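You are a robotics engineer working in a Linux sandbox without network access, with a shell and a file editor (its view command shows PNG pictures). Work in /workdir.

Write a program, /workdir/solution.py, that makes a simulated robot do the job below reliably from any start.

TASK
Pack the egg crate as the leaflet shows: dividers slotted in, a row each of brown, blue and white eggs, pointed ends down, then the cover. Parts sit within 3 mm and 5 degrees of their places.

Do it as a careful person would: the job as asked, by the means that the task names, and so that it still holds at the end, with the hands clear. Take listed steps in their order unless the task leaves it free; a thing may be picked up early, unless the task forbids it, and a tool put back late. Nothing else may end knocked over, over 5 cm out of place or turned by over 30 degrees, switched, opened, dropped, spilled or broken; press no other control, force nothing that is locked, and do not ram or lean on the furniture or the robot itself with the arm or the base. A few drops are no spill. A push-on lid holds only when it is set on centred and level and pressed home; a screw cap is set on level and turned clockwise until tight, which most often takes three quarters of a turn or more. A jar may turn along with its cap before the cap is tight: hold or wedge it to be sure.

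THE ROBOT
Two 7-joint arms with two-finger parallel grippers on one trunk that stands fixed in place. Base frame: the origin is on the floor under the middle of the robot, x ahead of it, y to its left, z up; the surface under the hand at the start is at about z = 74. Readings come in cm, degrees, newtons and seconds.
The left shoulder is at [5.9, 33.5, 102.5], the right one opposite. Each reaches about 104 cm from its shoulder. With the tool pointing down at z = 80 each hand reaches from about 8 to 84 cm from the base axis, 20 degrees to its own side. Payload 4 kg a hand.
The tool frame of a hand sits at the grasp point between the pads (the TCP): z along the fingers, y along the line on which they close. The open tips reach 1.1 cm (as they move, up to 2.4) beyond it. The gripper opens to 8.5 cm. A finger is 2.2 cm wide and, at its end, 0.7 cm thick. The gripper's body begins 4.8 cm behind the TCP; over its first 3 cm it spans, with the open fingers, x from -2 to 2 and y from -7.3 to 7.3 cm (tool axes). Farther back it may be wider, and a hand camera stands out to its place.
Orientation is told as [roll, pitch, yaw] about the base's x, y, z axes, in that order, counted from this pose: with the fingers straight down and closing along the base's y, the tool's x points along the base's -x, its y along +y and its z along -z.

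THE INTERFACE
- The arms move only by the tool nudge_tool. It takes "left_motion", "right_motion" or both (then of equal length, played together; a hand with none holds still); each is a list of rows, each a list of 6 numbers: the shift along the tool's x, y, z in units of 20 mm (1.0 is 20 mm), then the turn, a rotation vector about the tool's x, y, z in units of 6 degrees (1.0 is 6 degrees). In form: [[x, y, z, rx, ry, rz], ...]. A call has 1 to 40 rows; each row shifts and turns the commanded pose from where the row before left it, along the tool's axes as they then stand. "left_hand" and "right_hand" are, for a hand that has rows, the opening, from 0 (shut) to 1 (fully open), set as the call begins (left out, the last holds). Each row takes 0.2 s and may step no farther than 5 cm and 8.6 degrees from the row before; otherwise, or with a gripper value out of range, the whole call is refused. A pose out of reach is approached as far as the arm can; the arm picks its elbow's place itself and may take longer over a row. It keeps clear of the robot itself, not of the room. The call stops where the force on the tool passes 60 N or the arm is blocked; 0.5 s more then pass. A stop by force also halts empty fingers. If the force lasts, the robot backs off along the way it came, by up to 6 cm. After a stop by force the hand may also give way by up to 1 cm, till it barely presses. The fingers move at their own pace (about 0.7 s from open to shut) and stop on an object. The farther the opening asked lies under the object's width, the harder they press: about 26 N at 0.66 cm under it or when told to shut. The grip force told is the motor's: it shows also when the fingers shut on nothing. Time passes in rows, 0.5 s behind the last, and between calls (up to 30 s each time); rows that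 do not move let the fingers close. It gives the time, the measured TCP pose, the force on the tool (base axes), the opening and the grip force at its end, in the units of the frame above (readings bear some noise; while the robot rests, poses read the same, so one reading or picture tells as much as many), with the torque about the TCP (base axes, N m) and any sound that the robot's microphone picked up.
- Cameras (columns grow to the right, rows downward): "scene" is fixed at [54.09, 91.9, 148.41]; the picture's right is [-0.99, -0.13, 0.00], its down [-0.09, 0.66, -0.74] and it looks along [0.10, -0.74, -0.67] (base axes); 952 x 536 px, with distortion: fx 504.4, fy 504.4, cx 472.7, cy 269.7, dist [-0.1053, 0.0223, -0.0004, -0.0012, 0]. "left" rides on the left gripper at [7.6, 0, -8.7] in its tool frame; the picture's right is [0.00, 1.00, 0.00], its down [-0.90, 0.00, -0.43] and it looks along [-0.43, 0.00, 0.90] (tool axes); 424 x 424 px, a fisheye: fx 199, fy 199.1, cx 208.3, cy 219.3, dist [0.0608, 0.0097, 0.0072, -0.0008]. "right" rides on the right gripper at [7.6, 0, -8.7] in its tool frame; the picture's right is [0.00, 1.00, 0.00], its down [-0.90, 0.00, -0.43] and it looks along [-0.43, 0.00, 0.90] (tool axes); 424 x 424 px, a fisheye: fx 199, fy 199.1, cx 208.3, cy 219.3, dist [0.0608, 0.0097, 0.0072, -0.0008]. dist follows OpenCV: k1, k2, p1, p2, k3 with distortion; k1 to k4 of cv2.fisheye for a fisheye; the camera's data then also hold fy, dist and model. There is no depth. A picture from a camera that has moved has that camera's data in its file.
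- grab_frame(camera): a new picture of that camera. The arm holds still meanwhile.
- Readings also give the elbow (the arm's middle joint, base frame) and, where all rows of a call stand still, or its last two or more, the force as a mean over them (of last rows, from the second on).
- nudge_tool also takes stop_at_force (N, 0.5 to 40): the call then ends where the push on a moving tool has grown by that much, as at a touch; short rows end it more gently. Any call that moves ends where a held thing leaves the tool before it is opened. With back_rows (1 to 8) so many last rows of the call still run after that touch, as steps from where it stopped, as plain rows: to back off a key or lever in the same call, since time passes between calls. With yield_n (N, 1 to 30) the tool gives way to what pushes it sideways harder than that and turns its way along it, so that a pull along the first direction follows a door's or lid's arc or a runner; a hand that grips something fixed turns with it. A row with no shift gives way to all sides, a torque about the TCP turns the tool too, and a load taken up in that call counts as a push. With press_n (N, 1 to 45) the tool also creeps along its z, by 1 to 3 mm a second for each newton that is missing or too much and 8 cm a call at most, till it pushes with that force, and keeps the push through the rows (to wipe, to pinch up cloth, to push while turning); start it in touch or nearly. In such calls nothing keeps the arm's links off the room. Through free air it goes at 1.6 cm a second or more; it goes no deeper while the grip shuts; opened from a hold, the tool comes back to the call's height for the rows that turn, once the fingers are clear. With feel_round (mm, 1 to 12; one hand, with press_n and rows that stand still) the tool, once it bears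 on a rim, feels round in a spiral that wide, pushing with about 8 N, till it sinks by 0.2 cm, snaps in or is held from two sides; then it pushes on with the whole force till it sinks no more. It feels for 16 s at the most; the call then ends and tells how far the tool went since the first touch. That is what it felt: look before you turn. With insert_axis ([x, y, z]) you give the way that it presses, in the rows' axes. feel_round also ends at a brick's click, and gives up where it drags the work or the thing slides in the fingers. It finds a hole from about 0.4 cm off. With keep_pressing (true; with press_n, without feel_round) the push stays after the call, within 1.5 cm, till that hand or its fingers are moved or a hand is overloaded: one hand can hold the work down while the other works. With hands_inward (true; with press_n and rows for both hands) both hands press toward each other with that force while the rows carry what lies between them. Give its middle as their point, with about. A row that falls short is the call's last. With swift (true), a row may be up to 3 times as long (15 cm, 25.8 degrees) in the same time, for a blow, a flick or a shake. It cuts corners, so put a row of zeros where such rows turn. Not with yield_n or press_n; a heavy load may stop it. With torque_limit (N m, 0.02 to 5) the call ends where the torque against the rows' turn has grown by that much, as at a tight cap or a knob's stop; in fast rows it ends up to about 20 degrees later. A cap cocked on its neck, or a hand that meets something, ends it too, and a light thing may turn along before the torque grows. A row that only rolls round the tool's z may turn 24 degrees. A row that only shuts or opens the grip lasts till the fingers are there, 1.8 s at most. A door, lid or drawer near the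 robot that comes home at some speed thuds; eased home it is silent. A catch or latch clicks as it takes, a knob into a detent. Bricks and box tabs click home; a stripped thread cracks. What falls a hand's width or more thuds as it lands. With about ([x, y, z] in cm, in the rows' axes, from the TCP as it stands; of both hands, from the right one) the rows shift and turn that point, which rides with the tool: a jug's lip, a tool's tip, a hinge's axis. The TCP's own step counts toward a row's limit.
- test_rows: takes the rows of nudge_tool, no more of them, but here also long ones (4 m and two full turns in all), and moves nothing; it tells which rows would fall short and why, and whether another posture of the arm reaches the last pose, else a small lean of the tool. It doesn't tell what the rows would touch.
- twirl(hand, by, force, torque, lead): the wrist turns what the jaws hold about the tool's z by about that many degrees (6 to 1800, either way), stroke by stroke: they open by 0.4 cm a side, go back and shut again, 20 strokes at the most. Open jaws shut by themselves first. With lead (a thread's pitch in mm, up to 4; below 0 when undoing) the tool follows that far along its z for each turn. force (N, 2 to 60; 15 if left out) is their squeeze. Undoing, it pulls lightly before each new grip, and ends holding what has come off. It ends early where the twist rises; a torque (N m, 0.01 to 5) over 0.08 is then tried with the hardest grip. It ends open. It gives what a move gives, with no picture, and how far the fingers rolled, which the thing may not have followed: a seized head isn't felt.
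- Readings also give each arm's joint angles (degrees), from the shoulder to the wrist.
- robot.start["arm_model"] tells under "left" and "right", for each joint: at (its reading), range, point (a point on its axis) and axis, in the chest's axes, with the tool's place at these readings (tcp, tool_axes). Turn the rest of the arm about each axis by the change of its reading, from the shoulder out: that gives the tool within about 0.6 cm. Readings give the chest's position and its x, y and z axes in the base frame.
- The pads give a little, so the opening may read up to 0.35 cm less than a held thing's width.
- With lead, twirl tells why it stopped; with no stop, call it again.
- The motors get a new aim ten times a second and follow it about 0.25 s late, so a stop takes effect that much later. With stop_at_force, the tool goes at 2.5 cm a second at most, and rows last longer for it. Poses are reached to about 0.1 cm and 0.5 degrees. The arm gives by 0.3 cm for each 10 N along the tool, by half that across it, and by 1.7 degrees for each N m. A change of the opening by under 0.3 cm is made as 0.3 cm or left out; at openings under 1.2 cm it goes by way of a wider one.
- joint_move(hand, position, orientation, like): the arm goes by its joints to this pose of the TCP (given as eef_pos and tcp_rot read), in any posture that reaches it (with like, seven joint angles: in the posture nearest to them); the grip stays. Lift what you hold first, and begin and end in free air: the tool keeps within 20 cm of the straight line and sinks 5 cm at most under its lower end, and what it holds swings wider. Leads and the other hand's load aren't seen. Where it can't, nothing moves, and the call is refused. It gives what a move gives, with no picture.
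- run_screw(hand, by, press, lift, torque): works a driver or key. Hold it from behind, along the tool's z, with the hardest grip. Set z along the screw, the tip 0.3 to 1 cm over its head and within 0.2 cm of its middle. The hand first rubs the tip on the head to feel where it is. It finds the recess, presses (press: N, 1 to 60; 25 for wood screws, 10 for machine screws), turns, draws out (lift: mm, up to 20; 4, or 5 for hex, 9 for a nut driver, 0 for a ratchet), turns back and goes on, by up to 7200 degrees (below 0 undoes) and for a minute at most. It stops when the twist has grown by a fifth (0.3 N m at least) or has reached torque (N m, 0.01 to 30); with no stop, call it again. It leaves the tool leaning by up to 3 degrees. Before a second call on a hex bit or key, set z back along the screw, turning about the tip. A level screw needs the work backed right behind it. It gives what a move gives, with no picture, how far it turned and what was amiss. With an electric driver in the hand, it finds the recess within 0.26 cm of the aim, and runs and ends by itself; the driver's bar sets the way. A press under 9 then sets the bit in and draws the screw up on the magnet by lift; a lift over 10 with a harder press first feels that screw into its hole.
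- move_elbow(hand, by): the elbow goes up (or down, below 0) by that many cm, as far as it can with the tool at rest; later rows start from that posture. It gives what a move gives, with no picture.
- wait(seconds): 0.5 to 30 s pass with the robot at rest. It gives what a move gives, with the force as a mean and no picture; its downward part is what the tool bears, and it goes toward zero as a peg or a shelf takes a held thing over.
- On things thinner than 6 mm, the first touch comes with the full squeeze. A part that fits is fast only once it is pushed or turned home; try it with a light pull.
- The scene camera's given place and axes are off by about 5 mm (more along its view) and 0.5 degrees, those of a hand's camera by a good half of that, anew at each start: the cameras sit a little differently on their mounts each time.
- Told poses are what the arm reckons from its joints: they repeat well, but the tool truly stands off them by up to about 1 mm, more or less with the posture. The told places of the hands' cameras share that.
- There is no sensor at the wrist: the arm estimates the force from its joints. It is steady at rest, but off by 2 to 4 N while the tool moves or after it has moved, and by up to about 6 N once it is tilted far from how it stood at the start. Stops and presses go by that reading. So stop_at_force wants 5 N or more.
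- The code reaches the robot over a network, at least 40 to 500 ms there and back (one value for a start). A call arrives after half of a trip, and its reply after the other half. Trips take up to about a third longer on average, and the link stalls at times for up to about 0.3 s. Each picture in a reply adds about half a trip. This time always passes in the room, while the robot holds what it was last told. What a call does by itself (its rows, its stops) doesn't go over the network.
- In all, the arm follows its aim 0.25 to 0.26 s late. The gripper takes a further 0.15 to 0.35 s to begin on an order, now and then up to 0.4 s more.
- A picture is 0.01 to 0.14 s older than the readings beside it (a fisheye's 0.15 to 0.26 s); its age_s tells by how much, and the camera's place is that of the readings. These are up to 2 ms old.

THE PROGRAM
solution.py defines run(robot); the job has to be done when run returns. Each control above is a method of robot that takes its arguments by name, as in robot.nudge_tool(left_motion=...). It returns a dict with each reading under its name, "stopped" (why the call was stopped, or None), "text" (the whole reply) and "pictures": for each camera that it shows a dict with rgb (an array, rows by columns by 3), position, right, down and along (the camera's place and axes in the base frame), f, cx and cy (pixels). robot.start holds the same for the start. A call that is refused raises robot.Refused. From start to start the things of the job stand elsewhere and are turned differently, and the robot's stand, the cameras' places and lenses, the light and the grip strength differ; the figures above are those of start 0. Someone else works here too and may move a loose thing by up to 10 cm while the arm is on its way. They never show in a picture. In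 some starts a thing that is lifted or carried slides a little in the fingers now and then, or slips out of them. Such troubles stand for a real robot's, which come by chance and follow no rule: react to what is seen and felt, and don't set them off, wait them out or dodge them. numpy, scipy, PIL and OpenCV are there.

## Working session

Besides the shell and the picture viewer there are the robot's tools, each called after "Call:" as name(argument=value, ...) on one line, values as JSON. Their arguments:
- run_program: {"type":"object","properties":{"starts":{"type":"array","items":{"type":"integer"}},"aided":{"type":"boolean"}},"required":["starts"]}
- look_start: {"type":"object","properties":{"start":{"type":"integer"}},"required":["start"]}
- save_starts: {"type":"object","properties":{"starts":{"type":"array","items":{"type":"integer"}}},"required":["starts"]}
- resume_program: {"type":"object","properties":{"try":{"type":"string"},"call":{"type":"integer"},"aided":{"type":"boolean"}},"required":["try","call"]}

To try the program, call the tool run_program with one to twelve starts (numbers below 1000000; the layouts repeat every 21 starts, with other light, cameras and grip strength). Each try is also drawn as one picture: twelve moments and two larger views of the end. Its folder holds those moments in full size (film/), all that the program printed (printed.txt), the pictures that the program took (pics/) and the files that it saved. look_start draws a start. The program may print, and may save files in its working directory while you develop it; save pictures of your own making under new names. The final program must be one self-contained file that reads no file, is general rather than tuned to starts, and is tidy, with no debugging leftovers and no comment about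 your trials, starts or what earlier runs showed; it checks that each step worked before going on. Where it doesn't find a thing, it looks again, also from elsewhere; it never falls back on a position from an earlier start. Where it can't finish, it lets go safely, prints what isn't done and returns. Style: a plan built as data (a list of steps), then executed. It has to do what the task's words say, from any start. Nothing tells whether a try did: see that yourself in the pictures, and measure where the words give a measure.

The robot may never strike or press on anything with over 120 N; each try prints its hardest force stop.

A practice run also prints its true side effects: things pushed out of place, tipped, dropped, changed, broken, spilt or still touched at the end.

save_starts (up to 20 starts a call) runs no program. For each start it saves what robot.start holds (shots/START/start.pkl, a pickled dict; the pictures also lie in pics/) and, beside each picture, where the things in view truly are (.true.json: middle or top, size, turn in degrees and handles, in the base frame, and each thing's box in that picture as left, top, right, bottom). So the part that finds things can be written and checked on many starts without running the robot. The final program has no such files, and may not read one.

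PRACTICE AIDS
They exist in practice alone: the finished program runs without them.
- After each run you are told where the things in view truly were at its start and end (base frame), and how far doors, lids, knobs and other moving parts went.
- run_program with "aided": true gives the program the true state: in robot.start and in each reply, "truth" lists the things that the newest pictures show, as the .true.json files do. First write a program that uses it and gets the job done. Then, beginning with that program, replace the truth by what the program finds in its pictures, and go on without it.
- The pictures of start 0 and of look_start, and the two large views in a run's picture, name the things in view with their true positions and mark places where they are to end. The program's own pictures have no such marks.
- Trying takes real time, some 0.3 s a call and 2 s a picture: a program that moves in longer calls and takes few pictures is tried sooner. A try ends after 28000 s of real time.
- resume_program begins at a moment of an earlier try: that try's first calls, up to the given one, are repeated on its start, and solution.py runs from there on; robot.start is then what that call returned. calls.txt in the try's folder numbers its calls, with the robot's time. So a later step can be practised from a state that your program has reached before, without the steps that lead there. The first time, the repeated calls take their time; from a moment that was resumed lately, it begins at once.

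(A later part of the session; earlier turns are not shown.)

```bash
cd /workdir && cut -c1-170 runs/006_start0/q.txt | sed 's/  */ /g'
```

```text
a [-0.06 0. 0.06] [0.1 0.3 0.3] [54.94, 25.0, 98.06] [0.3, -0.1, 90.3] [-0.7, 29.7, -16.0, 80.4, 8.3, 71.3, 73.7] [-0.2, -0.8, -1.2]
b [-0.02 0.01 0.07] [-0.01 0.28 0.1 ] [71.98, 15.01, 84.07] [0.3, 20.0, 92.2] [-1.1, 61.9, -21.4, 48.6, -1.1, 67.6, 79.5] [0.2, 1.1, -0.4]
b [-0.02 0.02 0.08] [-0.01 0.19 0.13] [71.98, 15.02, 84.08] [0.2, 20.0, 92.2] [-1.1, 61.9, -21.4, 48.7, -1.0, 67.5, 79.5] [0.3, 1.1, -0.3]
yaw0.00 [-0.03 0.02 0.07] [-0.01 0.28 0.1 ] [71.97, 15.02, 84.07] [0.3, 20.0, 92.2] [-1.1, 61.9, -21.4, 48.7, -1.0, 67.5, 79.5] [0.3, 1.1, -0.4]
yaw0.15 [-0.03 0.02 0.07] [-0.01 0.28 -0.05] [71.97, 15.02, 84.07] [0.3, 20.0, 92.2] [-1.1, 61.9, -21.4, 48.7, -1.0, 67.5, 79.5] [0.2, 1.0, -0.4]
yaw0.30 [-0.03 0.01 0.07] [-0.01 0.28 -0.2 ] [71.97, 15.01, 84.07] [0.3, 20.0, 92.2] [-1.1, 61.9, -21.4, 48.7, -1.0, 67.5, 79.5] [0.2, 1.0, -0.5]
yaw0.45 [-0.03 0.02 0.08] [-0.01 0.19 0.18] [71.97, 15.02, 84.08] [0.2, 20.0, 92.7] [-1.1, 61.7, -21.3, 49.0, -1.1, 67.2, 79.1] [0.5, 1.1, -0.3]
yaw0.60 [-0.03 0.02 0.07] [-0.01 0.28 -0. ] [71.97, 15.02, 84.07] [0.3, 20.0, 92.7] [-1.1, 61.7, -21.3, 49.0, -1.1, 67.2, 79.1] [0.5, 1.1, -0.1]
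yaw0.75 [-0.03 0.02 0.07] [-0.01 0.28 -0.15] [71.97, 15.02, 84.07] [0.3, 20.0, 92.7] [-1.1, 61.7, -21.3, 49.0, -1.1, 67.2, 79.1] [0.6, 1.1, -0.3]
yaw0.90 [-0.03 0.02 0.08] [-0.01 0.19 0.23] [71.97, 15.02, 84.08] [0.2, 20.0, 93.2] [-1.1, 61.5, -21.2, 49.4, -1.2, 66.8, 78.6] [0.6, 1.3, 0.1]
yaw1.05 [-0.03 0.02 0.07] [-0.02 0.28 0.05] [71.97, 15.02, 84.07] [0.3, 20.0, 93.2] [-1.1, 61.5, -21.2, 49.4, -1.2, 66.8, 78.6] [0.5, 1.2, 0.0]
yaw1.20 [-0.03 0.02 0.07] [-0.02 0.28 -0.1 ] [71.97, 15.02, 84.07] [0.3, 20.0, 93.2] [-1.1, 61.5, -21.2, 49.4, -1.2, 66.8, 78.6] [0.6, 1.3, 0.0]
yaw1.35 [-0.04 0.02 0.08] [-0.02 0.28 0.25] [71.96, 15.02, 84.08] [0.3, 20.0, 93.7] [-1.1, 61.4, -21.1, 49.7, -1.3, 66.4, 78.2] [0.1, 1.2, 0.0]
yaw1.50 [-0.04 0.02 0.07] [-0.02 0.28 0.1 ] [71.96, 15.02, 84.07] [0.3, 20.0, 93.7] [-1.1, 61.4, -21.1, 49.7, -1.3, 66.4, 78.2] [0.0, 1.1, -0.1]
yaw1.50 [-0.04 0.02 0.07] [-0.02 0.28 0.1 ] [71.96, 15.02, 84.07] [0.3, 20.0, 93.7] [-1.1, 61.4, -21.1, 49.7, -1.3, 66.4, 78.2] [0.1, 1.1, -0.1]
yaw1.35 [-0.04 0.02 0.07] [-0.02 0.28 0.25] [71.96, 15.02, 84.07] [0.3, 20.0, 93.7] [-1.1, 61.4, -21.1, 49.7, -1.3, 66.4, 78.2] [0.0, 1.1, -0.1]
yaw1.20 [-0.04 0.01 0.07] [-0.02 0.28 0.4 ] [71.96, 15.01, 84.07] [0.3, 20.0, 93.7] [-1.1, 61.4, -21.1, 49.7, -1.3, 66.4, 78.2] [0.1, 1.1, -0.1]
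yaw1.05 [-0.04 0.02 0.06] [-0.02 0.28 0.05] [71.96, 15.02, 84.06] [0.3, 20.0, 93.2] [-1.1, 61.6, -21.2, 49.4, -1.2, 66.8, 78.6] [0.0, 0.9, -0.2]
yaw0.90 [-0.03 0.02 0.07] [-0.01 0.28 0.2 ] [71.97, 15.02, 84.07] [0.3, 20.0, 93.2] [-1.1, 61.5, -21.2, 49.4, -1.2, 66.8, 78.6] [0.0, 1.0, -0.2]
yaw0.75 [-0.03 0.02 0.07] [-0.01 0.28 0.35] [71.97, 15.02, 84.07] [0.3, 20.0, 93.2] [-1.1, 61.5, -21.2, 49.4, -1.2, 66.8, 78.6] [-0.1, 0.8, -0.1]
yaw0.60 [-0.03 0.02 0.07] [-0.01 0.28 -0. ] [71.97, 15.02, 84.07] [0.3, 20.0, 92.7] [-1.1, 61.7, -21.3, 49.0, -1.1, 67.2, 79.1] [0.4, 0.7, -0.8]
yaw0.45 [-0.03 0.02 0.07] [-0.01 0.28 0.15] [71.97, 15.02, 84.07] [0.3, 20.0, 92.7] [-1.1, 61.7, -21.3, 49.0, -1.1, 67.2, 79.1] [0.4, 0.7, -0.8]
yaw0.30 [-0.03 0.02 0.07] [-0.01 0.28 0.3 ] [71.97, 15.02, 84.07] [0.3, 20.0, 92.7] [-1.1, 61.7, -21.3, 49.0, -1.1, 67.2, 79.1] [0.4, 0.8, -0.8]
yaw0.15 [-0.03 0.02 0.07] [-0.01 0.28 0.45] [71.97, 15.02, 84.07] [0.3, 20.0, 92.7] [-1.1, 61.7, -21.3, 49.0, -1.1, 67.2, 79.1] [0.4, 0.7, -0.8]
yaw0.00 [-0.03 0.02 0.06] [-0.01 0.28 0.1 ] [71.97, 15.02, 84.06] [0.3, 20.0, 92.2] [-1.1, 61.9, -21.4, 48.7, -1.0, 67.5, 79.5] [-0.2, 0.5, -1.5]
x0.00 [-0.03 0.02 0.07] [-0.01 0.28 0.1 ] [71.97, 15.02, 84.07] [0.3, 20.0, 92.2] [-1.1, 61.9, -21.4, 48.7, -1.0, 67.5, 79.5] [-0.2, 0.4, -1.5]
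x0.03 [-0.06 0.02 0.07] [-0.01 0.28 0.1 ] [71.97, 15.02, 84.07] [0.3, 20.0, 92.2] [-1.1, 61.9, -21.4, 48.7, -1.0, 67.5, 79.5] [-0.2, 0.6, -1.5]
x0.06 [0.01 0.04 0.04] [-0.01 0.28 0.1 ] [72.07, 15.04, 84.04] [0.3, 20.0, 92.2] [-1.1, 62.0, -21.4, 48.3, -1.0, 67.7, 79.5] [-0.2, 0.1, -1.1]
x0.09 [-0.01 0.04 0.05] [-0.01 0.28 0.1 ] [72.08, 15.04, 84.05] [0.3, 20.0, 92.2] [-1.1, 62.0, -21.4, 48.3, -1.0, 67.7, 79.5] [-0.2, 0.1, -1.1]
x0.12 [-0.04 0.04 0.05] [-0.01 0.28 0.1 ] [72.08, 15.04, 84.05] [0.3, 20.0, 92.2] [-1.1, 62.0, -21.4, 48.3, -1.0, 67.7, 79.5] [-0.1, 0.1, -1.2]
x0.15 [0.01 0.05 0.05] [-0.01 0.28 0.1 ] [72.16, 15.05, 84.05] [0.3, 20.0, 92.2] [-1.0, 62.2, -21.3, 47.9, -1.0, 67.9, 79.5] [-0.6, -0.3, -1.0]
x0.18 [-0.01 0.05 0.07] [-0.01 0.28 0.1 ] [72.17, 15.05, 84.07] [0.3, 20.0, 92.2] [-1.0, 62.2, -21.3, 47.9, -1.0, 67.9, 79.5] [-0.5, -0.2, -1.0]
x0.21 [-0.04 0.05 0.06] [-0.01 0.28 0.1 ] [72.17, 15.05, 84.06] [0.3, 20.0, 92.2] [-1.0, 62.2, -21.3, 47.9, -1.0, 67.9, 79.5] [-0.5, -0.1, -1.0]
x0.24 [-0.07 0.05 0.06] [-0.01 0.28 0.1 ] [72.17, 15.05, 84.06] [0.3, 20.0, 92.2] [-1.0, 62.2, -21.3, 47.9, -1.0, 67.9, 79.5] [-0.4, -0.3, -0.9]
x0.27 [-0.01 0.04 0.05] [-0.01 0.28 0.1 ] [72.26, 15.04, 84.05] [0.3, 20.0, 92.2] [-1.0, 62.4, -21.3, 47.6, -1.0, 68.2, 79.6] [-0.5, 0.1, -1.0]
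x0.30 [-0.03 0.05 0.07] [-0.01 0.28 0.1 ] [72.27, 15.05, 84.07] [0.3, 20.0, 92.2] [-1.0, 62.3, -21.3, 47.6, -1.0, 68.2, 79.6] [-0.4, 0.1, -1.1]
x0.27 [0. 0.05 0.07] [-0.01 0.28 0.1 ] [72.27, 15.05, 84.07] [0.3, 20.0, 92.2] [-1.0, 62.3, -21.3, 47.6, -1.0, 68.2, 79.6] [-0.5, 0.0, -1.1]
x0.24 [0.03 0.05 0.07] [-0.01 0.28 0.1 ] [72.27, 15.05, 84.07] [0.3, 20.0, 92.2] [-1.0, 62.3, -21.3, 47.6, -1.0, 68.2, 79.6] [-0.4, 0.2, -1.1]
x0.21 [-0.02 0.04 0.03] [-0.01 0.28 0.1 ] [72.19, 15.04, 84.03] [0.3, 20.0, 92.2] [-1.0, 62.2, -21.3, 47.9, -1.0, 68.0, 79.6] [0.5, 0.5, -0.2]
x0.18 [0.01 0.04 0.02] [-0.01 0.28 0.1 ] [72.19, 15.04, 84.02] [0.3, 20.0, 92.2] [-1.0, 62.2, -21.3, 47.9, -1.0, 68.0, 79.6] [0.4, 0.6, -0.3]
x0.15 [0.04 0.04 0.02] [-0.01 0.28 0.1 ] [72.19, 15.04, 84.02] [0.3, 20.0, 92.2] [-1.0, 62.2, -21.3, 47.9, -1.0, 68.0, 79.6] [0.5, 0.6, -0.3]
x0.12 [-0.03 0.05 0.07] [-0.01 0.19 0.13] [72.09, 15.05, 84.07] [0.2, 20.0, 92.2] [-1.1, 62.1, -21.4, 48.2, -1.0, 67.8, 79.5] [1.0, 0.2, -0.6]
x0.09 [0. 0.05 0.05] [-0.01 0.28 0.1 ] [72.09, 15.05, 84.05] [0.3, 20.0, 92.2] [-1.1, 62.1, -21.4, 48.2, -1.0, 67.7, 79.5] [1.0, 0.1, -0.6]
x0.06 [0.03 0.05 0.05] [-0.01 0.28 0.1 ] [72.09, 15.05, 84.05] [0.3, 20.0, 92.2] [-1.1, 62.1, -21.4, 48.2, -1.0, 67.7, 79.5] [1.0, 0.0, -0.5]
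x0.03 [-0.04 0.03 0.03] [-0.01 0.28 0.1 ] [71.99, 15.03, 84.03] [0.3, 20.0, 92.2] [-1.1, 61.9, -21.4, 48.6, -1.0, 67.5, 79.5] [0.9, 0.2, -0.9]
x0.00 [-0.01 0.03 0.02] [-0.01 0.28 0.1 ] [71.99, 15.03, 84.02] [0.3, 20.0, 92.2] [-1.1, 61.9, -21.4, 48.6, -1.0, 67.5, 79.5] [1.0, 0.2, -1.1]
tilt0.00 [-0.01 0.03 0.02] [-0.01 0.28 0.1 ] [71.99, 15.03, 84.02] [0.3, 20.0, 92.2] [-1.1, 61.9, -21.4, 48.6, -1.0, 67.5, 79.5] [0.9, 0.3, -1.0]
tilt0.30 [-0.01 0.04 0.02] [0.29 0.29 0.1 ] [71.99, 15.04, 84.02] [0.3, 20.0, 92.2] [-1.1, 61.9, -21.4, 48.6, -1.0, 67.5, 79.5] [0.9, 0.2, -1.0]
tilt0.60 [-0.02 0.04 0.02] [0.09 0.19 0.03] [71.98, 15.04, 84.02] [0.2, 20.5, 92.1] [-1.5, 61.9, -21.7, 48.9, -1.3, 67.2, 79.9] [0.8, 0.0, -0.5]
tilt0.90 [-0.02 0.05 0.02] [-0.11 0.18 0.03] [71.98, 15.05, 84.02] [0.2, 21.0, 92.1] [-1.8, 61.9, -22.0, 49.2, -1.5, 66.9, 80.2] [0.7, 0.1, -0.4]
tilt1.20 [-0.02 0.05 0.02] [0.19 0.19 0.03] [71.98, 15.05, 84.02] [0.2, 21.0, 92.1] [-1.8, 61.9, -22.0, 49.2, -1.5, 66.9, 80.2] [0.5, 0.1, -0.5]
tilt1.50 [-0.02 0.06 0.02] [-0. 0.09 0.06] [71.98, 15.06, 84.02] [0.1, 21.5, 92.1] [-2.2, 61.9, -22.3, 49.5, -1.8, 66.6, 80.5] [0.9, -0.6, -1.2]
tilt1.80 [-0.01 0.06 0.02] [0.3 0.1 0.06] [71.99, 15.06, 84.02] [0.1, 21.5, 92.1] [-2.2, 61.9, -22.3, 49.5, -1.8, 66.6, 80.5] [0.9, -0.6, -1.1]
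tilt2.10 [-0.02 0.07 0.02] [0.1 0.1 0.06] [71.98, 15.07, 84.02] [0.1, 22.0, 92.1] [-2.5, 61.9, -22.6, 49.7, -2.1, 66.4, 80.9] [1.2, -0.4, -1.1]
tilt2.40 [-0.02 0.08 0.01] [-0.1 -0. 0.1] [71.98, 15.08, 84.01] [0.0, 22.5, 92.1] [-2.9, 62.0, -22.9, 50.0, -2.3, 66.1, 81.2] [0.8, 0.0, -0.8]
tilt2.70 [-0.02 0.07 0.02] [0.2 0.01 0.1 ] [71.98, 15.07, 84.02] [0.0, 22.5, 92.1] [-2.9, 62.0, -22.9, 50.0, -2.3, 66.1, 81.2] [0.8, 0.0, -0.9]
z0.00 [-0.01 0.03 0.04] [-0.01 0.19 0.03] [71.99, 15.03, 84.04] [0.2, 20.0, 92.1] [-1.1, 61.9, -21.4, 48.6, -1.0, 67.5, 79.5] [0.7, -0.3, -0.1]
z0.50 [0.02 0.03 0.02] [-0.01 0.19 0.13] [72.02, 15.03, 83.52] [0.2, 20.0, 92.2] [-1.1, 62.3, -21.4, 48.9, -1.0, 67.0, 79.6] [0.3, -0.2, 1.2]
z1.00 [-0.07 0.01 0.03] [-0.01 0.19 0.13] [71.93, 15.01, 83.03] [0.2, 20.0, 92.2] [-1.2, 62.5, -21.4, 49.4, -0.9, 66.3, 79.8] [-0.5, 0.4, 0.8]
z1.50 [0.02 0.01 0.01] [-0.01 0.28 0.1 ] [72.02, 15.01, 82.51] [0.3, 20.0, 92.2] [-1.2, 62.9, -21.4, 49.4, -0.9, 65.9, 79.9] [0.2, 0.9, 0.2]
z2.00 [-0.02 0.03 0.03] [-0.01 0.28 0.1 ] [71.98, 15.03, 82.03] [0.3, 20.0, 92.2] [-1.2, 63.2, -21.4, 49.8, -0.9, 65.2, 80.0] [0.0, 0.4, 0.0]
z2.50 [-0.01 0.02 0.03] [-0.01 0.28 0.1 ] [71.99, 15.02, 81.53] [0.3, 20.0, 92.2] [-1.2, 63.5, -21.3, 49.9, -0.8, 64.7, 80.2] [-1.0, -0.1, 0.9]
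z3.00 [-0.01 -0.01 0.04] [-0.01 0.19 0.13] [71.99, 14.99, 81.04] [0.2, 20.0, 92.2] [-1.3, 63.9, -21.3, 50.2, -0.8, 64.2, 80.3] [-1.5, -0.8, 0.4]
z3.50 [0.01 0.01 0.03] [-0.01 0.28 0.1 ] [72.01, 15.01, 80.53] [0.3, 20.0, 92.2] [-1.3, 64.2, -21.3, 50.3, -0.7, 63.7, 80.4] [-1.1, -0.7, 0.4]
z4.00 [0.02 0.01 0.02] [-0.01 0.19 0.13] [72.02, 15.01, 80.02] [0.2, 20.0, 92.2] [-1.3, 64.6, -21.3, 50.4, -0.7, 63.2, 80.5] [0.0, -1.1, -1.2]
z4.50 [-0.03 -0.01 0.03] [-0.01 0.19 0.03] [71.97, 14.99, 79.53] [0.2, 20.0, 92.1] [-1.3, 64.9, -21.3, 50.8, -0.7, 62.6, 80.7] [0.4, -0.9, 0.5]
```

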